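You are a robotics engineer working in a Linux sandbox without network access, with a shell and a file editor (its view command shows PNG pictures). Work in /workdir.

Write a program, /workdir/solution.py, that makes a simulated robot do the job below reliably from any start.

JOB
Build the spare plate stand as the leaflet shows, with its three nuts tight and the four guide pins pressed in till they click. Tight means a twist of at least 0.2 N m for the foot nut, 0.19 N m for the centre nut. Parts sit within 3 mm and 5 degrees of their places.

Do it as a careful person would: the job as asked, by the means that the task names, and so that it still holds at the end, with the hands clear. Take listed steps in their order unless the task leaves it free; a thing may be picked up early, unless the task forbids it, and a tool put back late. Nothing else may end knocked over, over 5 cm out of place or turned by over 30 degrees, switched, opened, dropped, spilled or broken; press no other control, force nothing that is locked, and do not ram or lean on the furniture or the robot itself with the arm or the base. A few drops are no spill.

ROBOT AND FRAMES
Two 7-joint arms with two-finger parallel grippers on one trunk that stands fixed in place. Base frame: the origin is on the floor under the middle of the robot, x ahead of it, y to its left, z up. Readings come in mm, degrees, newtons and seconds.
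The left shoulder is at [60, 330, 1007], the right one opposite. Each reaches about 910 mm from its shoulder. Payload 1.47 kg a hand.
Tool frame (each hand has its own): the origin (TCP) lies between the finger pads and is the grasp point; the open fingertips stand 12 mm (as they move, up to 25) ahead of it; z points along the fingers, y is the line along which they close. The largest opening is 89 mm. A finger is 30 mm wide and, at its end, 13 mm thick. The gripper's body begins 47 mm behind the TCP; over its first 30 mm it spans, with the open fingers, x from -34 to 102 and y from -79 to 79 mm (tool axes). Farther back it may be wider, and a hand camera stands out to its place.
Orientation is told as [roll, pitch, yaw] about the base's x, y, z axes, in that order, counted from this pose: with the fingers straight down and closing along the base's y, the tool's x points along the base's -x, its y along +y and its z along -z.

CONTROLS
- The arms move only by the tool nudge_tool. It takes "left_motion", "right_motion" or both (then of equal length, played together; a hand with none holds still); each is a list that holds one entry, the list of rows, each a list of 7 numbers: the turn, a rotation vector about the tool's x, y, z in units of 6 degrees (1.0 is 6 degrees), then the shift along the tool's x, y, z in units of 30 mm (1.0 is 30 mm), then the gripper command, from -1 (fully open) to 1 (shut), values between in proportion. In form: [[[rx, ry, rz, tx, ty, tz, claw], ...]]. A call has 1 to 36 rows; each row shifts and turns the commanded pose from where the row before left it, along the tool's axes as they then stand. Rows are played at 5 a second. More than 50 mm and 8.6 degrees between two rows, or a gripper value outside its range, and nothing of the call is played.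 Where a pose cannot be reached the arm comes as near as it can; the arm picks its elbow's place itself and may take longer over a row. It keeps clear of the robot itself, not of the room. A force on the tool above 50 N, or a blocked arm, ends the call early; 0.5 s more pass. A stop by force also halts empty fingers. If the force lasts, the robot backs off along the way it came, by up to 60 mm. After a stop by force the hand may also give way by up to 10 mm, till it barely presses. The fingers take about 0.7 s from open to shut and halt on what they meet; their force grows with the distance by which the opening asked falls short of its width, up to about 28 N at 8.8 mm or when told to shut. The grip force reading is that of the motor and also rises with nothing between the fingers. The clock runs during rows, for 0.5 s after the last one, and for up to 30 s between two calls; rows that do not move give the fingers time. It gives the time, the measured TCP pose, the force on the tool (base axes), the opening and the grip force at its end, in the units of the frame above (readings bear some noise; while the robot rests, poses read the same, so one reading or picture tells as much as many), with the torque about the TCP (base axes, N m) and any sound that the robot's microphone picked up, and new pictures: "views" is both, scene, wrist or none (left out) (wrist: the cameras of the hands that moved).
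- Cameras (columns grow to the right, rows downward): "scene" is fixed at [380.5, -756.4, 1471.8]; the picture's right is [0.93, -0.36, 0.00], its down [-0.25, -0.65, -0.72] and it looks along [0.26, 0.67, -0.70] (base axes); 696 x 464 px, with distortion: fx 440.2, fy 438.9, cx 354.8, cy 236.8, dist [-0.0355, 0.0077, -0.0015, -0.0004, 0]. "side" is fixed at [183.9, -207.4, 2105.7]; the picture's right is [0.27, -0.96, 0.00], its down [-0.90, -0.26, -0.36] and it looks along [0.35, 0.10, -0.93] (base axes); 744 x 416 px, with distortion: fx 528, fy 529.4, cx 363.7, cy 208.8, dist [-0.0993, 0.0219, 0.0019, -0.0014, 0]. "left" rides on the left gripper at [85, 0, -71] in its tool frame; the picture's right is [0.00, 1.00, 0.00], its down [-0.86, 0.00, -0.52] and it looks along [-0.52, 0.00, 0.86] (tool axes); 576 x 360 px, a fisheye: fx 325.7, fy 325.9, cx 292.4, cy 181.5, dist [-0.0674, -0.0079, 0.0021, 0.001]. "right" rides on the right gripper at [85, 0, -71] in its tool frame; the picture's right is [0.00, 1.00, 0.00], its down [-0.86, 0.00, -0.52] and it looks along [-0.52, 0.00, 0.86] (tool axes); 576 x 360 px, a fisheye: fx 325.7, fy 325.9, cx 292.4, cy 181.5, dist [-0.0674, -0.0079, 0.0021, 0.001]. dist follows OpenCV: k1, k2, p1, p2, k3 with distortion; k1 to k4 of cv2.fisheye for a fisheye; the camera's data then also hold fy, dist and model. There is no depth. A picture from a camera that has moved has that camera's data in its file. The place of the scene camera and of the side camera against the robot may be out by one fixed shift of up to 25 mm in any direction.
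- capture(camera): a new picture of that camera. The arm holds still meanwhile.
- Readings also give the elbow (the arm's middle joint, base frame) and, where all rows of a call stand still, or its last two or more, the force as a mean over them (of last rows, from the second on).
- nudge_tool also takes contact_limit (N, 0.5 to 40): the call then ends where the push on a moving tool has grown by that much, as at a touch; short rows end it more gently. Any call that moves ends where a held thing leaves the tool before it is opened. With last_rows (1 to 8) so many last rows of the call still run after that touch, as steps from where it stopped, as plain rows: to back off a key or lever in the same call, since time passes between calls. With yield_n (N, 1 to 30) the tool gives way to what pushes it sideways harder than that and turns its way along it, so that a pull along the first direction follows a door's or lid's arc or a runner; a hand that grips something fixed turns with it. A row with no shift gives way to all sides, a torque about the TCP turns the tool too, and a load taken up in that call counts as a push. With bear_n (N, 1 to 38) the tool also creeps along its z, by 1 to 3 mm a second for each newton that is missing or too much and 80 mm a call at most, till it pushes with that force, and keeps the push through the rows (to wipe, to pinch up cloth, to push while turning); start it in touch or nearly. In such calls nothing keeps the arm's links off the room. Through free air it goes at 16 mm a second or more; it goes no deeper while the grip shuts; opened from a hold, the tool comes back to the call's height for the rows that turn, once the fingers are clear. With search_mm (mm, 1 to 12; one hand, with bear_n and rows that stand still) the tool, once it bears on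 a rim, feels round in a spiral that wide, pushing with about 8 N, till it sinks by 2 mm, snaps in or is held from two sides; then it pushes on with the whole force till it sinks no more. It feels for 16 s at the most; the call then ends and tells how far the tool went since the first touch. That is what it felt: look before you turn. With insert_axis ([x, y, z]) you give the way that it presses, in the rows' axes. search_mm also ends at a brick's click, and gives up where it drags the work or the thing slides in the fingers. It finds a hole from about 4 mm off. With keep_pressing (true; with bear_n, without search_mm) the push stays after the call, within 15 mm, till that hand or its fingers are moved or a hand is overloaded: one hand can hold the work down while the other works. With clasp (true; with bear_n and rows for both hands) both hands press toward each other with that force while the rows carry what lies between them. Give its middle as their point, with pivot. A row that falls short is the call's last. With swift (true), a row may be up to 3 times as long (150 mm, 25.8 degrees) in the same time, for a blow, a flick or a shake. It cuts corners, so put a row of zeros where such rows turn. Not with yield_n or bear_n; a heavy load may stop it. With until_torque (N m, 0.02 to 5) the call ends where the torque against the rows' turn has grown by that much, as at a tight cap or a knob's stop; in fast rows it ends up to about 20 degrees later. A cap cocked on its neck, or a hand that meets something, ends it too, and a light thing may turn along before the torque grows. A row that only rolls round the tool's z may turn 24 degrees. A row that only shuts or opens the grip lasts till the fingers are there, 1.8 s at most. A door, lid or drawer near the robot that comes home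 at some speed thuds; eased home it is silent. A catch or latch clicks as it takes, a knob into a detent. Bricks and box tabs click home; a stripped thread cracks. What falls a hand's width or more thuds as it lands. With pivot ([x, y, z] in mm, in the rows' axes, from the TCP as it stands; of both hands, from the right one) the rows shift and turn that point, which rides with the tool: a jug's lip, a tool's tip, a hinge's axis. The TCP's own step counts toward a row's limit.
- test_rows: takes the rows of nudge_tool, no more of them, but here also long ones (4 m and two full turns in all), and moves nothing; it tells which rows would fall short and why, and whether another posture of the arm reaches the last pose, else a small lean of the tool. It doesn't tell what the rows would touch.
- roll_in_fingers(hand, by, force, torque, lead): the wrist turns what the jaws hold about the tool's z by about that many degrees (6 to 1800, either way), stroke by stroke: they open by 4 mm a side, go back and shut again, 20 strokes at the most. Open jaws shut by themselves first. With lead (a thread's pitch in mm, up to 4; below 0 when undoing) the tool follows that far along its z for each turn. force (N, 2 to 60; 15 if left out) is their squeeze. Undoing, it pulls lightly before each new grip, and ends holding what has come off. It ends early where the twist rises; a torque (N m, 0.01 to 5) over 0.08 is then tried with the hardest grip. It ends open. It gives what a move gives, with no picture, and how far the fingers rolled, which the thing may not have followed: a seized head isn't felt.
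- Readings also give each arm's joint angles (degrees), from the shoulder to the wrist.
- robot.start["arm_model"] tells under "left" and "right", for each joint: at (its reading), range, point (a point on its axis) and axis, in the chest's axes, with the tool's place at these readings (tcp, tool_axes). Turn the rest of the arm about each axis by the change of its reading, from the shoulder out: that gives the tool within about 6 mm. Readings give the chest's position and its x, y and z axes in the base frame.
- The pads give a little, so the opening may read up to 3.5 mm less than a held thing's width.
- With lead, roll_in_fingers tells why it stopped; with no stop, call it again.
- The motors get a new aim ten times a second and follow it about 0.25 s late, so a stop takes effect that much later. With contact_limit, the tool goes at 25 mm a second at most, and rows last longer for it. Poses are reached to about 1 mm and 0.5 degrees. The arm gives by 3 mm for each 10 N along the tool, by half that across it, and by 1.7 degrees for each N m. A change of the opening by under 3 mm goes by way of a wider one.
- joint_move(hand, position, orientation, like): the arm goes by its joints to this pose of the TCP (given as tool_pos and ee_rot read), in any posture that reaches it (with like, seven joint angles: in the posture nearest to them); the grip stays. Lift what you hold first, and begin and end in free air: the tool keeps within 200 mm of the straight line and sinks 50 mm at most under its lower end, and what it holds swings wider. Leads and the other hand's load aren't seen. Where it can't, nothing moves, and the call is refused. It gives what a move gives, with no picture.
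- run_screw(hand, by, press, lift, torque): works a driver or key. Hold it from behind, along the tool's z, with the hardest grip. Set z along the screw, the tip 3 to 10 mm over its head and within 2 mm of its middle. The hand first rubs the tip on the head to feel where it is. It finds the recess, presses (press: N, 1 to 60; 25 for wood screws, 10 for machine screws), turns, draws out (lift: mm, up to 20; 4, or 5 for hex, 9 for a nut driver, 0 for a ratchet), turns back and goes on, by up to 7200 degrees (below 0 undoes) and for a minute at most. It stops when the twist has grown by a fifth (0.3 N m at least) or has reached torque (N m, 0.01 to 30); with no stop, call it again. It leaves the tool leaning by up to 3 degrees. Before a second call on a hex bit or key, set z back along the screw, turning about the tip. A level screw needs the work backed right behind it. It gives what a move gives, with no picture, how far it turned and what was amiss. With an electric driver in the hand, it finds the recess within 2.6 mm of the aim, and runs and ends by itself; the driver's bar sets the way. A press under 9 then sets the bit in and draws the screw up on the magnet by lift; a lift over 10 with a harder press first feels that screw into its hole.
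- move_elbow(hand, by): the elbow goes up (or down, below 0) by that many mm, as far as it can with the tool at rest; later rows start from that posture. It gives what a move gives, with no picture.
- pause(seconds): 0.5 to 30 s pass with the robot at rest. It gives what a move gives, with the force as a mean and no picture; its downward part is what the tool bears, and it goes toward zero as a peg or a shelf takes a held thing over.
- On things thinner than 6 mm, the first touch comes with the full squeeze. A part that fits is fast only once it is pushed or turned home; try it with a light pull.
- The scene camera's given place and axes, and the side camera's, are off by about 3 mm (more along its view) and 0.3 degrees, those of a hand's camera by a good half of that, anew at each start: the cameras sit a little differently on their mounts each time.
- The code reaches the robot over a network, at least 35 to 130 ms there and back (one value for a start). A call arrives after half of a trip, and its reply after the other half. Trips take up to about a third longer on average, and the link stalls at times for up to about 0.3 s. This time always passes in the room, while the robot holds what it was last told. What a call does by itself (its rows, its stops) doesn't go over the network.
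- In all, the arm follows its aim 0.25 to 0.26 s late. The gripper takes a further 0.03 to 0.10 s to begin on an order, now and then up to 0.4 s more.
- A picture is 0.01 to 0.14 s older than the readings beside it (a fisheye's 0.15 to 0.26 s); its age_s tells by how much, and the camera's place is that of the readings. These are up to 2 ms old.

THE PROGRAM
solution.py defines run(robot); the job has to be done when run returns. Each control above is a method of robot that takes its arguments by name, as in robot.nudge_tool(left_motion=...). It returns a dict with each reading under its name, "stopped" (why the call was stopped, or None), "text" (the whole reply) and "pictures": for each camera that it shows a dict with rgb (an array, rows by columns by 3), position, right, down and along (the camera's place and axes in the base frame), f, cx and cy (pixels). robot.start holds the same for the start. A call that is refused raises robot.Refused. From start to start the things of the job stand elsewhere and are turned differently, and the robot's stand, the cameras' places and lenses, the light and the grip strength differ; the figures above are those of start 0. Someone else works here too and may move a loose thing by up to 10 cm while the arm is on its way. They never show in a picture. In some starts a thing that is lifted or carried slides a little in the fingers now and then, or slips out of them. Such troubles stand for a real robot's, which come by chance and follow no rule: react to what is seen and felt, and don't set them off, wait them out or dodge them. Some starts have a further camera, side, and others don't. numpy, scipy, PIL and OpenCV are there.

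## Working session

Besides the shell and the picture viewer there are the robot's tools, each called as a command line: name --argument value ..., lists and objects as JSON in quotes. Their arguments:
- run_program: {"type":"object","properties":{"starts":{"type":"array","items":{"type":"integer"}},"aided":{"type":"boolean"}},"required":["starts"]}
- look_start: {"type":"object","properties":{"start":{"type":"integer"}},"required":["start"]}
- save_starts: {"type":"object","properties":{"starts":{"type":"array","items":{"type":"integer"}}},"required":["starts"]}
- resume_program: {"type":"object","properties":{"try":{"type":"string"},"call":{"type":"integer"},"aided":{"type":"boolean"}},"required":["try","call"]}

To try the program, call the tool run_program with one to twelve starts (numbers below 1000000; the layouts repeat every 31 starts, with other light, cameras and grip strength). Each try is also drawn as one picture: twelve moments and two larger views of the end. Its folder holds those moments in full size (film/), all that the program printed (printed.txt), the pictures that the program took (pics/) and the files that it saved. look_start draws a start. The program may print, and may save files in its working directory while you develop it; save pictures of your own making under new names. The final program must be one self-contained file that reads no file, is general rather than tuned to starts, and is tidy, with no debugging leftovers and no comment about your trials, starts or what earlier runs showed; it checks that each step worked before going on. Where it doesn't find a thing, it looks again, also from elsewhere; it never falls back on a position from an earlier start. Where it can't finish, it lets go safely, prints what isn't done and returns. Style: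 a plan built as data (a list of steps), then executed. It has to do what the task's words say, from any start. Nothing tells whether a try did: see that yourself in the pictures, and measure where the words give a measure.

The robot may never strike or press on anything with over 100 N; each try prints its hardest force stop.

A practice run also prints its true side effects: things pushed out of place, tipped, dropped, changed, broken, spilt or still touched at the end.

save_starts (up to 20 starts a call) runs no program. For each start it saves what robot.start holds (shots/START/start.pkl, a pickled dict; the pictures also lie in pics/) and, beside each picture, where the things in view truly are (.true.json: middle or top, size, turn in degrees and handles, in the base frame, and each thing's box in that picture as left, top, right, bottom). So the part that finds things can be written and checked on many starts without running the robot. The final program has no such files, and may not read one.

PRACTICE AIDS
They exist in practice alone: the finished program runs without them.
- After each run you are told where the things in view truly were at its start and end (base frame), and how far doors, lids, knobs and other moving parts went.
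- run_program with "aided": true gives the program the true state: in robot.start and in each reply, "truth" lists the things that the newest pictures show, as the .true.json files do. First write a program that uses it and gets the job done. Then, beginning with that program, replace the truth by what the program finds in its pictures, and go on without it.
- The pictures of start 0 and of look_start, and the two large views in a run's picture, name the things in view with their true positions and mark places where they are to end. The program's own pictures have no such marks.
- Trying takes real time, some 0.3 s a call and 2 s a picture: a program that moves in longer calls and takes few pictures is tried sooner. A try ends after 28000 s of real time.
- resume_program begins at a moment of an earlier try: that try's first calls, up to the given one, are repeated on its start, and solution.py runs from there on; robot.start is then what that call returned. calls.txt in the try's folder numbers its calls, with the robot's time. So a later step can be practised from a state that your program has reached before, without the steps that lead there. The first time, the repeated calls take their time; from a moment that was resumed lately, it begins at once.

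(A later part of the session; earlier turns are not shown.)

```bash
cd /workdir; cat dev/src/d_arm.py dev/src/e_bench.py
```

```text
# ---------------------------------------------------------------- the arms

FINGERS_DOWN = np.diag([-1.0, 1.0, -1.0, 1.0])
OPEN = 89.0
CAMERA, CAMERA_AXIS = np.array([85.0, 0.0, -71.0]), np.array([-0.515, 0.0, 0.857])
PALM = (block((-32, 32), (-53, 53), (-47, -150)) + block((-9, 9), (-86, 86), (-45, -90)) + block((-58, -32), (-18, 18), (-78, -117))
        + block((70, 110), (-16, 16), (-62, -99)) + block((32, 80), (-10, 10), (-85, -135)) + rod(84, (-150, -290))).grown(3)
UPPER_ARM, FOREARM, ELBOW_BENDS, WRIST_BACK, WRIST_OFFSET, LINK_RADIUS = 297.7, 351.2, (10.16, 12.75), 247.0, 76.0, 55.0
FULL_STRETCH = 640.0
GIVE = np.array([0.2, 0.2, 0.3])


def tool(place, yaw=0.0, pitch=0.0, roll=0.0):
    return frame(place, yaw, pitch, roll) @ FINGERS_DOWN


def tool_angles(pose):
    """Yaw, pitch and roll of a tool pose."""
    return Rotation.from_matrix((pose @ FINGERS_DOWN)[:3, :3]).as_euler("ZYX", degrees=True)


def fingertip(opening):
    """How far the fingertips stand ahead of the TCP."""
    return float(np.interp(opening, (0, 13, 26, 45, 67, 89), (24.3, 25.3, 25.0, 23.5, 19.5, 12.5)))


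def fingers(opening):
    tip, inner = fingertip(opening), opening / 2
    return union(block((-half, half), (side * inner, side * (inner + thick)), zs) for side in (1, -1)
                 for half, thick, zs in ((15, 13, (tip, tip - 34)), (15, 21, (tip - 34, tip - 46)), (13, 32, (tip - 46, -50))))


def camera_pose(target, distance, yaw=180.0, pitch=31.0):
    """The tool pose at which its camera looks at a target from a distance; straight down unless told otherwise."""
    return tool(target, yaw, pitch) @ frame(-CAMERA - distance * CAMERA_AXIS)


def side_of(hand):
    return 1 if hand == "left" else -1


def shoulder(hand):
    return np.array([60.0, 330.0 * side_of(hand), 1007.0])


def outward(hand, place):
    """The tool's yaw at which the last joint is in the middle of its range."""
    return 180 + heading(place - shoulder(hand))


class Posture:
    """How an arm stands, elbow up, for each of a list of tool poses."""

    def __init__(self, hand, poses):
        poses = np.reshape(poses, (-1, 4, 4))
        across, along = poses[:, :3, 0], poses[:, :3, 2]
        hub = poses[:, :3, 3] - WRIST_BACK * along - shoulder(hand)
        forearm = np.column_stack([hub[:, :2], -0.5 * norm(hub[:, :2], axis=1)])

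        def dot(a, b):
            return (a * b).sum(axis=1)

        def square_to_tool(vector):
            return vector - dot(vector, along)[:, None] * along

        def pointing(rise):
            return np.column_stack([np.cos(rise) * np.cos(bearing), np.cos(rise) * np.sin(bearing), np.sin(rise)])

        ahead = square_to_tool(hub * (1, 1, 0))
        ahead /= norm(ahead, axis=1, keepdims=True)
        for _ in range(8):
            offset = square_to_tool(forearm)
            offset += np.maximum(0.3 - dot(offset, ahead), 0)[:, None] * ahead
            offset /= norm(offset, axis=1, keepdims=True)
            wrist = hub - WRIST_OFFSET * offset
            self.stretch = norm(wrist, axis=1)
            span = np.clip(self.stretch, 60, UPPER_ARM + FOREARM - 0.01)
            bearing, rise = np.arctan2(wrist[:, 1], wrist[:, 0]), np.arcsin(wrist[:, 2] / self.stretch)
            upper = np.arccos((UPPER_ARM ** 2 + span ** 2 - FOREARM ** 2) / (2 * UPPER_ARM * span))
            lower = np.arccos((FOREARM ** 2 + span ** 2 - UPPER_ARM ** 2) / (2 * FOREARM * span))
            forearm = pointing(rise - lower - math.radians(ELBOW_BENDS[1]))
        level, hinge, sign = np.cross((0, 0, 1), pointing(0 * rise)), np.cross(offset, along), -side_of(hand)
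        self.joints = np.degrees(np.column_stack([
            sign * bearing, np.pi / 2 - rise - upper, 0 * rise, upper + lower,
            sign * np.arctan2(dot(np.cross(level, hinge), forearm), dot(level, hinge)), np.arctan2(dot(forearm, offset), dot(forearm, along)),
            sign * np.arctan2(dot(np.cross(offset, across), along), dot(offset, across))]))
        self.joints += (0, -ELBOW_BENDS[0], 0, sum(ELBOW_BENDS), 0, 0, 0)
        self.links = shoulder(hand) + wrist[:, None] - np.array([0, 60, 120])[:, None] * forearm[:, None]

    @property
    def strain(self):
        """How near the arm is to its limits: 0 at ease, infinite beyond them."""
        _, _, _, elbow, roll, bend, spin = self.joints.T
        used = np.array([(self.stretch - 600) / (FULL_STRETCH - 600), (elbow - 145) / 20, (np.abs(roll) - 60) / 50,
                         (35 - bend) / 55, (bend - 125) / 25, (np.abs(spin) - 100) / 50]).clip(0)
        return np.where(used.max(axis=0) > 1, np.inf, (used ** 2).sum(axis=0) + np.abs(spin) / 400)


def within_reach(hand, poses):
    """The poses, each drawn toward the shoulder as far as the arm needs."""
    poses = np.array(poses)
    for _ in range(4):
        inward = (shoulder(hand) - poses[:, :3, 3]) * (1, 1, 0)
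        excess = np.maximum(Posture(hand, poses).stretch - FULL_STRETCH + 0.5, 0)
        poses[:, :3, 3] += inward * (1.05 * excess / norm(inward, axis=1))[:, None]
    return list(poses)


def line(hand, start, end, step=40.0, turn=7.5):
    """Poses along the straight way from one pose to another, never winding the wrist through its limit."""
    first, last = tool_angles(start), tool_angles(end)
    for angles, pose in ((first, start), (last, end)):
        middle = outward(hand, pose[:3, 3])
        angles[0] = middle + wrap(angles[0] - middle)
    way = end[:3, 3] - start[:3, 3]
    count = max(1, math.ceil(max(norm(way) / step, norm(last - first) / turn)))
    return [tool(start[:3, 3] + way * t, *(first + (last - first) * t)) for t in np.arange(1, count + 1) / count]


class Arm:
    def __init__(self, robot, hand):
        self.robot, self.hand, self.reply = robot, hand, robot.start
        self.opening, self.mount, self.offset = OPEN, np.eye(4), np.zeros(3)
        self.clicks = 0

    def call(self, control, **arguments):
        try:
            self.reply = getattr(self.robot, control)(**arguments)
        except self.robot.Refused as refusal:
            raise Trouble(f"a move of the {self.hand} arm was refused: {refusal}") from None
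        self.clicks += any(sound in self.reply["text"].partition("heard:")[2] for sound in ("snap", "click"))

    def read(self, name):
        return np.array(self.reply[f"{self.hand}_{name}"], float)

    @property
    def pose(self):
        return tool(self.read("tool_pos") + self.offset, *self.read("ee_rot")[::-1])

    @property
    def width(self):
        return float(self.read("gripper_width"))

    @property
    def force(self):
        return self.read("ft_force")

    def torque_about(self, point):
        """The torque on the tool about the vertical through a point, in N m."""
        return self.read("torque")[2] + np.cross(self.pose[:3, 3] - point, self.force)[2] / 1000

    def play(self, poses, openings=None, **options):
        """Moves through the poses, starting from the measured one. Returns why it was stopped, if it was."""
        openings = openings or [self.opening] * len(poses)
        rows, last = [], self.pose
        lead = line(self.hand, last, poses[0], 45, 8.2)[:-1]
        for pose, opening in zip(lead + list(poses), openings[:1] * len(lead) + openings):
            change, last = inv(last) @ pose, pose
            turn = Rotation.from_matrix(change[:3, :3]).as_rotvec(degrees=True)
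            rows.append(np.round([*turn / 6, *change[:3, 3] / 30, np.clip(1 - 2 * opening / OPEN, -1, 1)], 6).tolist())
        for first in range(0, len(rows), 36):
            self.call("nudge_tool", **{f"{self.hand}_motion": [rows[first:first + 36]]}, **options)
            if self.reply["stopped"]:
                break
        self.opening = openings[-1]
        if "left the tool" in (self.reply["stopped"] or ""):
            raise Trouble(f"the part slipped out of the {self.hand} hand")
        return self.reply["stopped"]

    def follow(self, poses, openings=None):
        stopped = self.play(poses, openings)
        if stopped:
            raise Trouble(f"the {self.hand} arm was {stopped}")

    def go(self, pose, step=20.0):
        self.follow(line(self.hand, self.pose, pose, step))

    def feel(self, pose, limit, step=15.0):
        """Goes straight toward a pose until the tool meets that much resistance. Returns whether it did."""
        return bool(self.play(line(self.hand, self.pose, pose, step), contact_limit=limit))

    def bear(self, force):
        """Pushes straight down with that force for a moment, giving way sideways."""
        self.play([self.pose] * 8, bear_n=force, yield_n=1, insert_axis=(-self.pose[2, :3]).round(4).tolist())

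    def ease(self):
        """Gives way to what pushes on the tool, so that nothing is left under strain."""
        if norm(self.force) > 2.5:
            self.play([shifted(self.pose, self.force * GIVE)])

    def settle(self, pose, tolerance, point=(0, 0, 0)):
        """Goes to a pose nearby, and again while a point that rides with the tool reads too far off."""
        for _ in range(3):
            if norm((apply(pose, point) - apply(self.pose, point)) * (1, 1, 0.6)) > tolerance or turn_between(pose, self.pose) > 1:
                self.go(pose)

    def grip(self, opening):
        self.play([self.pose], [opening])

    def wait(self, seconds=0.5):
        self.call("pause", seconds=seconds)

    def swing(self, pose):
        """Goes to a pose through free air by the joints, ending with the elbow up."""
        self.call("joint_move", hand=self.hand, position=pose[:3, 3].tolist(), orientation=tool_angles(pose)[::-1].tolist(),
                  like=Posture(self.hand, pose).joints[0].tolist())

    def look(self):
        self.wait()
        picture = self.robot.capture(camera=self.hand)["pictures"][self.hand]
        return View(picture, fingers(self.width).grown(1.5).at(self.pose), self.mount, self.offset)


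# ---------------------------------------------------------------- what is where

class Bench:
    """The model of the table and of all things on it."""

    def __init__(self):
        self.things, self.last_seen = [], {}
        self.room = block((200, 1500), (-1500, 1500), (TABLE - 100, TABLE))
        self.xs, self.ys = (200.0, 1150.0), (-850.0, 850.0)

    def all(self, kind, loose=None):
        return [thing for thing in self.things if thing.kind.upright is kind and loose in (None, thing.loose)]

    def missing(self, kinds):
        return [kind for kind in kinds if len(self.all(kind)) < kind.count]

    def forget(self, thing):
        self.things.remove(thing)
        self.last_seen[thing.kind.upright] = np.append(thing.place[:2], TABLE)

    def solids(self, *but):
        return union(thing.solids for thing in self.things if thing not in but)

    def obstacles(self, *but):
        """The room and all things but those named, the loose ones with a margin round them."""
        return self.room + union(thing.solids.grown(2.0 * (thing.loose and thing.kind is not REST))
                                 for thing in self.things if thing not in but)

    def measure_room(self, views):
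        """Finds the table's edges, the wall behind it and the leaflet's sloping board."""
        chart = Chart(views, self.xs, self.ys)
        table = cv2.morphologyEx(np.uint8(chart.share(0, ("table",))[0] > 0.3), cv2.MORPH_OPEN, np.ones((3, 3)))
        _, regions, stats, _ = cv2.connectedComponentsWithStats(table)
        cells = chart.grid[regions == 1 + stats[1:, cv2.CC_STAT_AREA].argmax()]
        self.xs, self.ys = (tuple(np.percentile(cells[:, axis], (0.2, 99.8))) for axis in (0, 1))
        self.room += block((self.xs[1], self.xs[1] + 200), (-1500, 1500), (0, 2000))
        self.discover(views, [LEAFLET], threshold=1.1)
        for leaflet in self.all(LEAFLET):
            facing = leaflet.pose @ frame(yaw=0 if leaflet.pose[0, 1] > 0 else 180)
            self.things.append(Thing(LEAFLET_BOARD, facing, loose=False))

    def discover(self, views, kinds, around=None, threshold=1.42, enough=1.7):
        """Looks in the views for the missing things of these kinds, all over the table or near a point. Returns those found."""
        xs, ys = (self.xs[0] - 30, self.xs[1] + 30), (self.ys[0] - 30, self.ys[1] + 30)
        if around is not None:
            xs, ys = ((min(max(low, at - 240), high - 240), max(min(high, at + 240), low + 240)) for (low, high), at in zip((xs, ys), around))
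        chart, known = Chart(views, xs, ys), len(self.things)
        for thing in self.things:
            chart.leave_out(thing)
        for kind in kinds:
            while self.missing([kind]) and (thing := self.best_match(chart, kind, threshold, enough)):
                self.things.append(thing)
                chart.leave_out(thing)
        return self.things[known:]

    def ways_to_lie(self, part, views):
        """The kinds and heights as which a part may turn up, each with the doubt that is due to it. One view can tell only the usual."""
        usual = 8 if part is CARRIER else 0
        yield part, usual, 0
        if part in PARTS and len(views) > 1:
            for lift in (0, 8, 18, 175) if self.all(SLIDE, loose=False) else (0, 8, 18):
                for kind in (part, *FALLEN):
                    if kind.upright is part and (kind, lift) != (part, usual):
                        yield kind, lift, 0.1 if lift else 0.02

    def best_match(self, chart, part, threshold, enough):
        """The thing of this kind that best explains colours and edges, or None if no score passes the threshold."""
        best = None
        for kind, lift, doubt in self.ways_to_lie(part, chart.views):
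            for match, pose in chart.candidates(kind, lift):
                for shift in (0, 7, -7) if kind.turns == 1 and match > 0.8 else (0,):
                    if match > 0.6 and match + 1 - doubt > threshold and not (best and threshold > enough):
                        thing = Thing(kind, pose @ frame((shift, 0, 0)), loose=part not in (BASE, LEAFLET))
                        thing.pose, support = self.fit(thing, chart.views, 8)
                        if match + support - doubt > threshold and self.could_lie(thing):
                            best, threshold = thing, match + support - doubt
            if best and threshold > enough - doubt:
                break
        return best

    def could_lie(self, thing):
        """Whether a thing could lie like this, neither inside anything nor in mid-air."""
        solids, skin = self.solids(), apply(thing.pose, thing.kind.skin)
        is_borne = not thing.is_propped or thing.kind is CARRIER or solids.distance(skin).min() < 5
        return is_borne and skin[:, 2].min() > TABLE - 4 and np.mean(solids.distance(apply(thing.pose, thing.kind.core)) < 0) < 0.15

    def move_stand(self, thing, pose):
        """Takes a new sighting of one piece of the stand for a move of all of it."""
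        change = frame(pose[:3, 3] * (1, 1, 0), heading(pose[:3, 0])) @ inv(frame(thing.place * (1, 1, 0), heading(thing.pose[:3, 0])))
        for piece in self.things:
            if piece.kind in (BASE, *PARTS) and not piece.loose:
                piece.pose = change @ piece.pose
        thing.pose = pose

    def fit(self, thing, views, slack):
        """The pose of a thing on the table that best meets the views, and how well they confirm it."""
        lean = slack / 2 * thing.is_propped
        freedom = (slack, slack, lean, lean, lean, 0 if thing.kind.is_round else slack)
        distance = min(norm(view.pose[:3, 3] - thing.place) for view in views)
        first = np.clip(slack * 325 / distance, 6, 14)
        return refine(thing.kind, thing.pose, views, self.solids(thing), freedom, (first, first * 0.6, 3, 2, 2))

    def is_gone(self, thing, view):
        """Whether a view shows bare table where the thing's upper faces should be."""
        points = apply(thing.pose, thing.kind.skin)
        solids = thing.solids
        points = points[(solids.distance(points + (0, 0, 1)) > 0.7) & (solids.distance(points - (0, 0, 1)) <= 0.01)]
        seen = view.shows(points + (0, 0, 0.5), self.solids())
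        columns, rows = np.round(view.project(points[seen])).astype(int).T
        return seen.sum() >= max(4, 0.3 * len(points)) and has_colour(view.labels[rows, columns], ("table",)).mean() > 0.55

    def shows_holes(self, rail, view):
        """Whether a rail that was taken for upright shows the holes of its underside on top."""
        for end in (1, -1):
            points = apply(rail.pose, [(end * x, y, RAIL.height + 0.5) for x, y in ((54, 0), (46, 0), (48, 5), (48, -5))])
            if view.shows(points, self.solids()).all():
                hole, *around = view.sample(view.project(points)[None])[0].sum(axis=1)
                if hole < 0.8 * min(around):
                    return True
        return False

    def review(self, view):
        """Forgets the loose things that the view shows to have left their places, and looks for them nearby."""
        gone = [thing for thing in self.things
                if thing.loose and norm(thing.place - view.pose[:3, 3]) < 520 and self.is_gone(thing, view)]
        for thing in gone:
            self.forget(thing)
        for thing in gone:
            self.discover([view], [thing.kind.upright], thing.place, threshold=1.7)
        return gone
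```

```bash
cd /workdir; cat dev/src/f_planner.py; cat dev/debug.py dev/mk.py dev/ed.py dev/tr.sh dev/off.py
```

```text
# ---------------------------------------------------------------- planning

HOVER = 60.0
SWING = rod(220, (0, 50), pair(178))
LEANS = (0, *(sign * lean for lean in (10, 18, 25, 32, 39, 46, 55, 65) for sign in (1, -1)))


@dataclass(eq=False)
class Grip:
    """A way to hold a part: the tool's pose in the part's frame, and the fingers' gap while holding and when open."""
    pose: np.ndarray
    width: float
    opening: float
    cost: float


def grips(width, floors, offsets=(0,), yaw=0, slack=(12, 6), cost=0.0):
    """Grips across one pair of faces, leaning about the line of closing, with the fingers' lowest corner at a floor."""
    found = []
    for (rank, floor), offset, pitch, gap in itertools.product(enumerate(floors), offsets, LEANS, slack):
        lean, side = abs(pitch), 1 if pitch < 0 else -1
        pose = tool((0, 0, 0), 0, pitch)
        corner = np.array([offset - side * 15 * (1 - lean / 45), 0, floor])
        pose[:3, 3] = corner - pose[:3, :3] @ (15 * side, 0, fingertip(width))
        found.append(Grip(frame(yaw=yaw) @ pose, width, min(width + gap, OPEN),
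                          cost + (lean / (25 if pitch > 0 else 19)) ** 2 + abs(offset) / 40 + 0.6 * rank + 0.5 * (gap < 10)))
    return found


def both_ways(width, floors, offsets, yaw=0, **options):
    """Grips with the camera on either side."""
    return grips(width, floors, offsets, yaw, **options) + grips(width, floors, np.negative(offsets), yaw + 180, **options)


ALONG_RAIL = (0, -30, 30, -42, 42)
GRIPS = {
    COLUMN: grips(42, (85, 100)) + grips(80, (104,), yaw=90, slack=(9,), cost=3),
    SLIDE: grips(43, (57,), (0, -15, 15)) + grips(81, (57,), yaw=90, slack=(8,), cost=4),
    CARRIER: grips(48, (2.0, 4.0), (0, -20, 20)),
    RAIL: grips(18, (2.5, 6), ALONG_RAIL),
    FOOT_NUT: grips(28, (2.5,)) + grips(28, (2.5, 6), (-7, 7), cost=3),
    CENTRE_NUT: grips(26, (3.0,)) + grips(26, (3.0, 5), (-7, 7), cost=3),
    PIN: grips(14, (13, 19), (0, -8, 8)),
    FLAT_COLUMN: both_ways(80, (8, 16), (5, 25), slack=(9,)),
    FLAT_SLIDE: both_ways(80, (8, 16), (16,), slack=(9,)),
    SLIDE_ON_EDGE: both_ways(43, (30, 45), (16,)),
    FOOT_NUT_ON_EDGE: grips(28, (2.5,), (0, -11, 11)) + grips(16, (6, 16), (0, -10, 10), yaw=90, cost=1),
    CENTRE_NUT_ON_EDGE: grips(26, (2.5,), (0, -11, 11)) + grips(12.5, (6, 16), (0, -10, 10), yaw=90, cost=1),
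    LYING_PIN: both_ways(14, (2.0,), (0, 5)) + both_ways(39, (2.0,), (0, -11, 11), yaw=90, cost=3),
    RAIL_ON_END: both_ways(18, (65, 85), (15.5,)) + both_ways(18, (95,), (0,)),
    RAIL_ON_SIDE: grips(16, (2.5, 6), ALONG_RAIL),
    RAIL_UPSIDE_DOWN: grips(18, (2.5, 6), ALONG_RAIL),
}


def skew_grips(width, floors, offsets, skews):
    """Grips set askew, whose closing turns a part that lies crosswise at the end of the arm's reach."""
    found = []
    for skew, side, offset in itertools.product(skews, (1, -1), offsets):
        span = (width + 30 * math.sin(math.radians(skew))) / math.cos(math.radians(skew))
        found += [replace(grip, pose=frame((offset, 0, 0)) @ grip.pose, cost=grip.cost + abs(offset) / 20)
                  for grip in grips(span, floors, yaw=side * skew, slack=(24, 10))]
    return found


SKEW_GRIPS = {SLIDE: skew_grips(43, (48, 57), (0,), (22, 32)),
              **dict.fromkeys((RAIL, RAIL_ON_SIDE, RAIL_UPSIDE_DOWN), skew_grips(18, (3,), (0, -30, 30), (30, 45)))}


@dataclass(eq=False)
class Move:
    """One carrying of a part: which hand, how it holds the part, and the part's pose at the end."""
    thing: Thing
    hand: str
    grip: Grip
    held: np.ndarray
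    goal: np.ndarray
    cost: float
    purpose: str = "fit"


def symmetries(kind):
    return np.array([frame(yaw=yaw) for yaw in range(0, 360, 360 // kind.turns)])


def room_around(hand, poses, riding, solids, rise=0.0):
    """For each tool pose and each solid, the room left by the palm, the forearm and what else rides with the tool."""
    links = Posture(hand, poses).links
    forearm = solids.distances(links.reshape(-1, 3)).T.reshape(*links.shape[:2], -1).min(axis=1) - LINK_RADIUS
    return np.minimum((PALM + riding).gaps(poses, solids, rise), forearm)


def crowding(hand, poses, grip, solids, rise, own=Solids()):
    """How tight it is to come down to each pose, close, open and rise again: 0 with room to spare, infinite if impossible."""
    room = np.concatenate([room_around(hand, poses, fingers(grip.opening) + fingers(grip.width + 1), solids, rise),
                           room_around(hand, poses, fingers(grip.opening), own.grown(-0.5), rise)], axis=1)
    return np.where(room.min(axis=1) < 0.6, np.inf, 3 * ((1 - room / 5).clip(0) ** 2).sum(axis=1))


class Options:
    """The costs of holding a part with one hand at each of a set of poses, worked out only as far as needed."""

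    def __init__(self, hand, choices, poses, solids, rise, own=Solids()):
        self.hand, self.choices, self.poses, self.rise, self.own = hand, choices, poses, rise, own
        self.solids = solids.near(poses[0, :3, 3], 480)
        self.tools = poses[None] @ np.array([grip.pose for grip in choices])[:, None]
        self.strain = np.maximum(*(Posture(hand, raised(self.tools, by)).strain for by in (0, rise))).reshape(len(choices), -1)

    def best(self, index, limit):
        """The cheapest pose for a grip and its cost, which is infinite if there is none under the limit."""
        costs = np.where(self.strain[index] < limit, self.strain[index], np.inf)
        possible = np.isfinite(costs)
        if possible.any():
            costs[possible] += crowding(self.hand, self.tools[index, possible], self.choices[index], self.solids, self.rise, self.own)
        return self.poses[costs.argmin()], costs.min()


def plan_carry(bench, thing, goals, rise, limit=30.0):
    """The best way to carry a thing to one of the goals in one go, or None."""
    choices, turns, others, best = GRIPS[thing.kind], symmetries(thing.kind), bench.obstacles(thing), None
    for hand in HANDS:
        picks = Options(hand, choices, thing.pose @ turns, others, HOVER, thing.solids)
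        puts = Options(hand, choices, np.concatenate([goal @ turns for goal in goals]), others, rise)
        bounds = np.array([grip.cost for grip in choices]) + picks.strain.min(axis=1) + puts.strain.min(axis=1)
        for index in np.argsort(bounds):
            grip = choices[index]
            if bounds[index] + 2 >= limit:
                break
            end, put_cost = puts.best(index, limit - grip.cost - picks.strain[index].min())
            start, pick_cost = picks.best(index, limit - grip.cost - put_cost)
            if grip.cost + pick_cost + put_cost < limit:
                limit, turn = grip.cost + pick_cost + put_cost, inv(thing.pose) @ start
                best = Move(thing, hand, grip, turn @ grip.pose, end @ inv(turn), limit)
    return best


def free_poses(bench, thing, kind, count=14):
    """Groups of poses on bare table for the thing as that kind, those with most room and nearest to both arms first."""
    others = bench.solids(thing)
    if kind.height > 50:
        others += SWING.at(bench.all(BASE)[0].pose)
    edge = 30 + kind.radius / 2
    xs, ys = (np.arange(low + edge, high - edge, 20) for low, high in (bench.xs, bench.ys))
    spots = np.stack(np.meshgrid(xs, ys, [TABLE]), -1).reshape(-1, 3)
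    room = others.distance(spots + (0, 0, 6)) - kind.radius
    costs = np.max([norm(spots - shoulder(hand), axis=1) for hand in HANDS], axis=0) - 4 * room.clip(max=40)
    for _ in range(count):
        spot = spots[costs.argmin()]
        costs[norm(spots - spot, axis=1) < 50] = np.inf
        poses = np.array([frame(spot, yaw) for yaw in range(0, 360 // kind.turns, 30)])
        poses = poses[kind.solids.gaps(poses, others).min(axis=1) > 12]
        if len(poses):
            yield list(poses)


def can_lift(bench, thing):
    return plan_carry(bench, thing, [thing.pose], HOVER, 50)


def plan_staging(bench, thing, works, limit=30.0):
    """The best way to set a thing down elsewhere on the table so that works() then holds, or None."""
    start, best = thing.pose, None
    for poses in free_poses(bench, thing, thing.kind) if can_lift(bench, thing) else ():
        while poses and (move := plan_carry(bench, thing, poses, HOVER, best.cost - 2 if best else limit)):
            thing.pose = move.goal
            best = replace(move, purpose="stage") if works() else best
            thing.pose = start
            poses = [pose for pose in poses if min(turn_between(pose @ turn, move.goal) for turn in symmetries(thing.kind)) > 1]
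    return best


def tipping(kind):
    """The frame of the kind that a fallen part becomes, in its present frame."""
    return kind.posture @ inv(kind.becomes.posture)


def plan_tipping(bench, thing, spots, limit):
    """The best way to give a fallen part a quarter turn and set it down, or None. A nut may be let go just above the table."""
    kind, best = thing.kind.becomes, None
    fall = 6 if kind in (FOOT_NUT, CENTRE_NUT) else 0
    for poses in free_poses(bench, thing, kind, spots):
        goals = [raised(pose @ turn, fall) @ inv(tipping(thing.kind)) for pose in poses for turn in symmetries(kind)]
        best = plan_carry(bench, thing, goals, HOVER, best.cost - 2 if best else limit) or best
    return best and replace(best, purpose="tip")


def plan_clearing(bench, places, works, *but):
    """A way to move aside one loose part near one of the places so that works() then holds, or None."""
    def distance(thing):
        return thing.solids.distance(places).min()

    for thing in sorted(bench.things, key=distance):
        if thing.loose and thing.kind in GRIPS and thing not in but and distance(thing) < 250:
            bench.things.remove(thing)
            helps = works()
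            bench.things.append(thing)
            move = helps and plan_staging(bench, thing, works)
            if move:
                return move
    return None


def plan_twist(bench, thing):
    """A skew grip that turns a thing where it lies, or None."""
    choices, best = SKEW_GRIPS.get(thing.kind), None
    swept = rod(2 * thing.kind.radius, (1, 10)).gaps(thing.pose[None], bench.solids(thing))
    for hand in HANDS if choices and swept.min() > 0 else ():
        picks = Options(hand, choices, thing.pose @ symmetries(thing.kind), bench.obstacles(thing), HOVER, thing.solids)
        for index, grip in enumerate(choices):
            start, cost = picks.best(index, 10)
            if cost + grip.cost < (best.cost if best else np.inf):
                best = Move(thing, hand, grip, inv(thing.pose) @ start @ grip.pose, thing.pose, cost + grip.cost, "twist")
    return best


def plan_righting(bench, thing):
    """The next move toward standing a fallen part up, or None."""
    return (plan_tipping(bench, thing, 14, 16) or plan_staging(bench, thing, lambda: plan_tipping(bench, thing, 2, 14))
            or plan_tipping(bench, thing, 14, 40) or plan_clearing(bench, [thing.place], lambda: can_lift(bench, thing), thing))


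def plan_move(bench, things, goal, rise):
    """The next move that brings one of the things to the goal or nearer to it, or None."""
    moves = itertools.chain([plan_fitting(bench, [thing for thing in things if not thing.kind.becomes], goal, rise)],
                            (plan_righting(bench, thing) for thing in things if thing.kind.becomes),
                            (plan_twist(bench, thing) for thing in things))
    return next(filter(None, moves), None)


def plan_fitting(bench, things, goal, rise):
    """The best way to carry one of the things to the goal, or a move that makes this easier, or None."""
    best = None
    for thing in sorted(things, key=lambda thing: norm(thing.place - goal[:3, 3])):
        best = plan_carry(bench, thing, [goal], rise, best.cost - 1 if best else 30) or best
    if best and best.cost < 9:
        return best
    for thing in things:
        limit = best.cost - 3 if best else 30

        def works():
            return plan_carry(bench, thing, [goal], rise, limit)

        move = plan_staging(bench, thing, works, limit) or plan_clearing(bench, [thing.place, goal[:3, 3]], works, thing)
        if move:
            return move
    return best


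def plan_strokes(bench, kind, seated, *but):
    """The hand, the grip and the run of yaws with which a nut is best turned down to its seat, or None."""
    best, best_score = None, -np.inf
    solids = bench.obstacles(*but).near(seated[:3, 3], 400)
    for hand, grip in itertools.product(HANDS, GRIPS[kind]):
        if grip.cost >= 3 or grip.opening < grip.width + 10:
            continue
        yaws = outward(hand, seated[:3, 3]) + np.arange(140, -141, -10)
        poses = np.array([frame(seated[:3, 3], yaw) @ grip.pose for yaw in yaws])
        costs = Posture(hand, poses).strain + crowding(hand, poses, grip, solids, 25)
        for first, steps in itertools.product(range(len(yaws)), range(4, 13)):
            run = costs[first:first + steps + 1]
            score = 4 * math.log(steps) - run.max() - grip.cost / 2
            if len(run) > steps and score > best_score:
                best, best_score = (hand, grip, yaws[first], yaws[first + steps]), score
    return best


def paths(hand, start, end):
    """Ways up, across and down: low ones first, then with slanting legs, then bent toward the robot."""
    low = max(start[2, 3], end[2, 3])
    for pull, top, slant in itertools.product((0, 120), np.arange(low, max(low, 1120) + 1, 30), (0, 1)):
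        ends = [shifted(pose, (*(-slant * min(top - pose[2, 3], 120) * pose[:2, 2]), top - pose[2, 3])) for pose in (start, end)]
        stops = [start, ends[0], *(shifted(pose, (-pull, 0, 0)) for pose in ends), ends[1], end]
        yield np.array(within_reach(hand, [start] + [pose for a, b in zip(stops, stops[1:]) if not np.allclose(a, b)
                                                     for pose in line(hand, a, b, 36)]))


def route(hand, start, end, riding, solids):
    """A path that keeps the hand and what it holds well clear of everything."""
    ends = room_around(hand, np.array([start, end]), riding, solids)
    if ends[1].min() < -2:
        raise Trouble("there is no room for the hand")
    best, most = None, -np.inf
    for path in paths(hand, start, end):
        room = room_around(hand, path, riding, solids)
        away = norm(path[:, :3, 3] - path[[0, -1], None, :3, 3], axis=2)
        needed, wanted = (np.minimum(cap, (ends[:, None].clip(max=near) - 1 + gain * away[..., None]).min(axis=0))
                          for cap, near, gain in ((6, 3, 0.02), (28, 8, 0.25)))
        spare = (room - wanted).min()
        if (room >= needed).all() and spare > most + 2:
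            best, most = list(path[1:]) or [end], spare
        if most >= -2:
            break
    if best is None:
        raise Trouble("there is no clear path")
    return best


# ======== dev only
import pickle, time, base64, zlib, traceback, sys
np.set_printoptions(precision=2, suppress=True, linewidth=200)
LOG = []
DEV = dict(calls=CALL0, job=None, t=0, truth={})
def note(*a):
    print(f"  [{DEV['calls']} {DEV['t']:.0f}]", *[np.round(x, 2) if isinstance(x, (float, np.ndarray)) else x for x in a], flush=True)
def six(P):
    return np.r_[P[:3, 3], Rotation.from_matrix(P[:3, :3]).as_euler('xyz', degrees=True)]
class Spy:
    def __init__(s, robot): s.r = robot; s.start = robot.start; s.Refused = robot.Refused
    def __getattr__(s, name):
        def call(**k):
            r = getattr(s.r, name)(**k); DEV['calls'] += 1; DEV['t'] = r.get('time', DEV['t']) or DEV['t']
            h = 'left' if 'left_motion' in k else 'right' if 'right_motion' in k else k.get('hand') or (DEV['job'].arm.hand if DEV['job'].arm else 'left')
            if name == 'capture':
                DEV['pic'] = r['pictures'][k['camera']]; DEV['truth'] = r.get('truth')
            else:
                extra = [l[:160] for l in r['text'].split('\n') if l and not l.startswith(('left_', 'right_', 'time', 'chest', 'left joints', 'right joints', 'stopped in', 'stops so far'))]
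                opts = {a: b for a, b in k.items() if 'motion' not in a and a not in ('hand', 'like', 'position', 'orientation')}
                n = len(k[h + '_motion'][0]) if name == 'nudge_tool' else ''
                msg = f"{name[:5]} {h[0]}{n} {opts or ''} {r[h + '_tool_pos']} {r[h + '_ee_rot']} F{r[h + '_ft_force']} T{r[h + '_torque']} w{r[h + '_gripper_width']} {r[h + '_finger_force']} {(r['stopped'] or '').replace('stopped in ', 'STOP ').replace(' hand', '').replace('the force on the tool changed by as much as was asked', 'contact').replace('; the commanded pose is now the measured one', '')[:170]} {extra or ''}"
                CALLS.write(f"{DEV['calls']} {DEV['t']} {msg}\n"); CALLS.flush()
            return r
        return call
CALLS = open('trace.txt', 'w')
_print = print
def print(*a, **k):
    k.pop('flush', None); _print(*a, **k, file=CALLS); CALLS.flush()
    if not (a and str(a[0]).startswith('  [')): _print(*a, **k)
_look = Arm.look
def look(self):
    v = _look(self); j = DEV['job']
    LOG.append(dict(call=DEV['calls'], hand=self.hand, pic=DEV['pic'], pose=self.pose, width=self.width, mount=self.mount, offset=self.offset, truth=DEV['truth'], by=sys._getframe(1).f_code.co_name,
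                    things=[(t.kind.name, t.pose.copy(), t.loose, t is j.load) for t in j.bench.things]))
    return v
Arm.look = look
_refine = refine
def refine(kind, pose, views, *a, **k):
    P, s = _refine(kind, pose, views, *a, **k)
    who = sys._getframe(1).f_code.co_name; who2 = sys._getframe(2).f_code.co_name
    if who2 != 'discover' and who != 'see_load' and who2 != 'see_load':
        ref = k.get('pivot', frame(pose[:3, 3])); ref = frame(pose[:3, 3]) @ np.block([[ref[:3, :3], np.zeros((3, 1))], [np.zeros((1, 3)), np.ones((1, 1))]])
        note('fit', who2, who, kind.name, six(P), 'change', six(inv(ref) @ P @ inv(pose) @ ref), 'sup', float(s))
        if LOG: LOG[-1].setdefault('fits', []).append((kind.name, pose.copy(), P.copy(), s, who))
    return P, s
_see = Job.see_load
def see_load(self, view):
    guess = self.arm.pose @ inv(self.usual_grasp); ref = frame(guess[:3, 3], tool_angles(self.arm.pose)[0]); s = -1.0
    try:
        s = _see(self, view); return s
    finally:
        P = self.load.pose
        tr = [(t['centre'], t['yaw'], t['tilt']) for t in DEV['truth'] or [] if t['name'].split()[-1] == self.load.kind.name.split()[-1] and norm(np.array(t['centre']) - apply(P, (0, 0, self.load.kind.height / 2))) < 45]
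        note('load', self.load.kind.name, 'change', six(inv(ref) @ P @ inv(guess) @ ref), 'sup', float(s), 'mid', apply(P, (0, 0, self.load.kind.height / 2)), *tr)
        LOG[-1].setdefault('fits', []).append((self.load.kind.name, guess.copy(), P.copy(), s, 'load'))
Job.see_load = see_load
_plan_move = plan_move
def plan_move(*a, **k):
    t = time.process_time(); m = _plan_move(*a, **k)
    if m: note('plan', m.purpose, m.hand, m.thing.kind.name, six(m.thing.pose), 'lean', tool_angles(m.grip.pose)[1], 'cost', float(m.cost), 'goal', m.goal[:3, 3], 'cpu', time.process_time() - t)
    return m
KINDS = {k.name: k for k in globals().values() if isinstance(k, Kind)}
def seats(): return list({id(d): d for st in FULL_PLAN for d in st[2:] if isinstance(d, Seat)}.values())
def freeze(job):
    b = job.bench
    return dict(things=[(t.kind.name, t.pose, t.loose) for t in b.things], room=(b.room.poses, b.room.halves, b.room.rounds), xs=b.xs, ys=b.ys,
                seated={(s.kind.name, s.place): b.things.index(t) for s, t in job.seated.items() if t in b.things}, arm=job.arm and job.arm.hand,
                arms={h: (a.opening, a.mount, a.offset) for h, a in job.arms.items()})
def thaw(job, d):
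    b = job.bench; b.things = [Thing(KINDS[n], p, l) for n, p, l in d['things']]; b.room = Solids(*d['room']); b.xs, b.ys = d['xs'], d['ys']
    job.seated = {s: b.things[d['seated'][s.kind.name, s.place]] for s in seats() if (s.kind.name, s.place) in d['seated']}
    job.arm = job.arms.get(d['arm'])
    for h, a in job.arms.items(): a.opening, a.mount, a.offset = d['arms'][h]
FULL_PLAN = list(PLAN); STATES = {}
def wrapped(i, title, action):
    def f(job, *d):
        print(f"STEP {i} call {DEV['calls']} t {DEV['t']:.0f} real {time.time() - T0:.0f} {title}", flush=True) if VERBOSE else note(f'STEP {i} {title}')
        STATES.setdefault(i, (DEV['calls'], freeze(job))); pickle.dump(STATES, open('states.pkl', 'wb'))
        action(job, *d)
        if i == 1:
            for t in job.bench.things: note(t.kind.name, six(t.pose))
            note('mounts', *[np.r_[six(a.mount), a.offset] for a in job.arms.values()])
    return f
PLAN = [(st[0], wrapped(i, st[0], st[1]), *st[2:]) for i, st in enumerate(PLAN) if i not in SKIP and FIRST <= i < (LAST or 99)]
_init = Job.__init__
def init(self, robot):
    _init(self, robot); DEV['job'] = self
    if STATE: thaw(self, pickle.loads(zlib.decompress(base64.b64decode(STATE))))
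Job.__init__ = init
_run = run
def run(robot):
    global T0
    T0 = time.time()
    try:
        (EXPERIMENT if 'EXPERIMENT' in globals() else _run)(Spy(robot))
    except Exception:
        print(traceback.format_exc()[-500:])
    print(f"END call {DEV['calls']} t {DEV['t']:.0f} real {time.time() - T0:.0f} cpu {time.process_time():.0f}")
    try: STATES['end'] = (DEV['calls'], freeze(DEV['job'])); pickle.dump(STATES, open('states.pkl', 'wb'))
    except Exception: pass
    for e in LOG: e['pic'] = dict(e['pic'], rgb=cv2.imencode('.png', np.asarray(e['pic']['rgb'], np.uint8))[1])
    pickle.dump(LOG, open('views.pkl', 'wb'))
# usage: mk.py [final] | [from=RUN:STEP] [last=N] [exp=file] [quiet]
import sys,pickle,base64,zlib
sys.path.insert(0,'/workdir/dev')
from load import source
a=dict(x.split('=') if '=' in x else (x,1) for x in sys.argv[1:])
s=source()
if 'final' not in a:
    first,state,call=0,'',0
    if 'from' in a:
        run,step=a['from'].split(':'); step=step if step=='end' else int(step)
        call,d=pickle.load(open(f'/workdir/runs/{run}/states.pkl','rb'))[step]; first=int(a.get('first',0 if step=='end' else step))
        state=base64.b64encode(zlib.compress(pickle.dumps(d))).decode(); print('resume',run,'call',call)
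    s+=f"\n\nSKIP=[{a.get('skip','')}]\nFIRST,LAST,CALL0,STATE,VERBOSE={first},{a.get('last')},{call},'{state}',{'quiet' not in a}\n"+open('/workdir/dev/debug.py').read()
    if 'exp' in a: s+=open(a['exp']).read()
open('/workdir/solution.py','w').write(s); compile(s,'solution.py','exec')
def sub(p,a,b):
    s=open('/workdir/dev/src/'+p).read(); assert s.count(a)==1,(p,a,s.count(a)); open('/workdir/dev/src/'+p,'w').write(s.replace(a,b))
def between(p,a,b,new):
    s=open('/workdir/dev/src/'+p).read(); i=s.index(a); j=s.index(b,i) if b else len(s); open('/workdir/dev/src/'+p,'w').write(s[:i]+new+s[j:])
#!/bin/bash
# tr.sh RUN FROMSTEP [TOSTEP] : compact trace
awk -v a="STEP $2 " -v b="STEP $3 " 'index($0,a){p=1} index($0,b){if(p)exit} p' /workdir/runs/$1/trace.txt | sed -E "s/\{'seconds': 0.5\} //; s/\{'contact_limit': ([0-9]+)\}/c\1/; s/\{'until_torque': ([0-9.]+)\}/u/; s/ +/ /g; s/\[ /[/g; s/, / /g; s/nudge //" | cut -c1-${W:-200}
import sys,pickle,time,os; sys.path.insert(0,'/workdir/dev')
from load import source
exec(source())
np.set_printoptions(precision=1,suppress=True,linewidth=190)
KINDS={k.name:k for k in list(globals().values()) if isinstance(k,Kind)}
def six(P): return np.r_[P[:3,3],Rotation.from_matrix(P[:3,:3]).as_euler('xyz',degrees=True)]
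def state(run,step):
    d=pickle.load(open(f'/workdir/runs/{run}/states.pkl','rb'))[step][1]; b=Bench()
    b.things=[Thing(KINDS[n],p,l) for n,p,l in d['things']]; b.room=Solids(*d['room']); b.xs,b.ys=d['xs'],d['ys']; return b
```

View /workdir/start0/pics/000_scene.png

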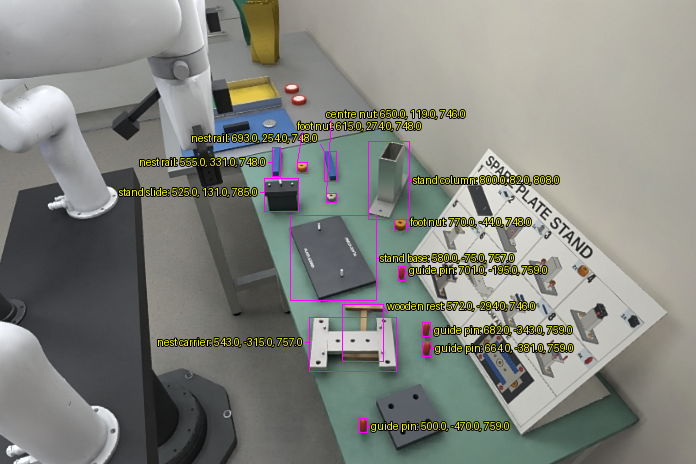

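```bash
cd /workdir; ls runs | tr '\n' ' '; ls shots | tr '\n' ' '; ls dev/*.png pics 2>/dev/null | head -30; cat shots/0/*scene*.true.json 2>/dev/null | head -c 1500; ls shots/0 shots/0/*
```

```text
003_start6 004_start6 005_start6 006_start6 007_start6 008_start6 009_start6 010_start0 010_start11 010_start28 010_start4 011_start25 011_start9 012_start1 012_start11 012_start2 013_start11 014_start11 014_start14 014_start15 014_start16 015_start14 016_start14 017_start11 017_start14 017_start16 018_start14 019_start45 019_start47 020_start11 020_start12 020_start3 020_start4 020_start5 020_start7 021_start11 021_start12 021_start3 021_start4 021_start5 021_start7 022_start3 023_start12 023_start5 0 1 10 11 12 13 14 15 16 17 18 19 2 20 21 22 23 24 25 26 27 28 29 3 30 4 5 6 7 8 9 pics:
shots/0/start.pkl

shots/0:
pics
start.pkl

shots/0/pics:
000_left.json
000_left.png
000_left.true.json
000_right.json
000_right.png
000_right.true.json
000_scene.json
000_scene.png
000_scene.true.json
000_side.json
000_side.png
000_side.true.json
```

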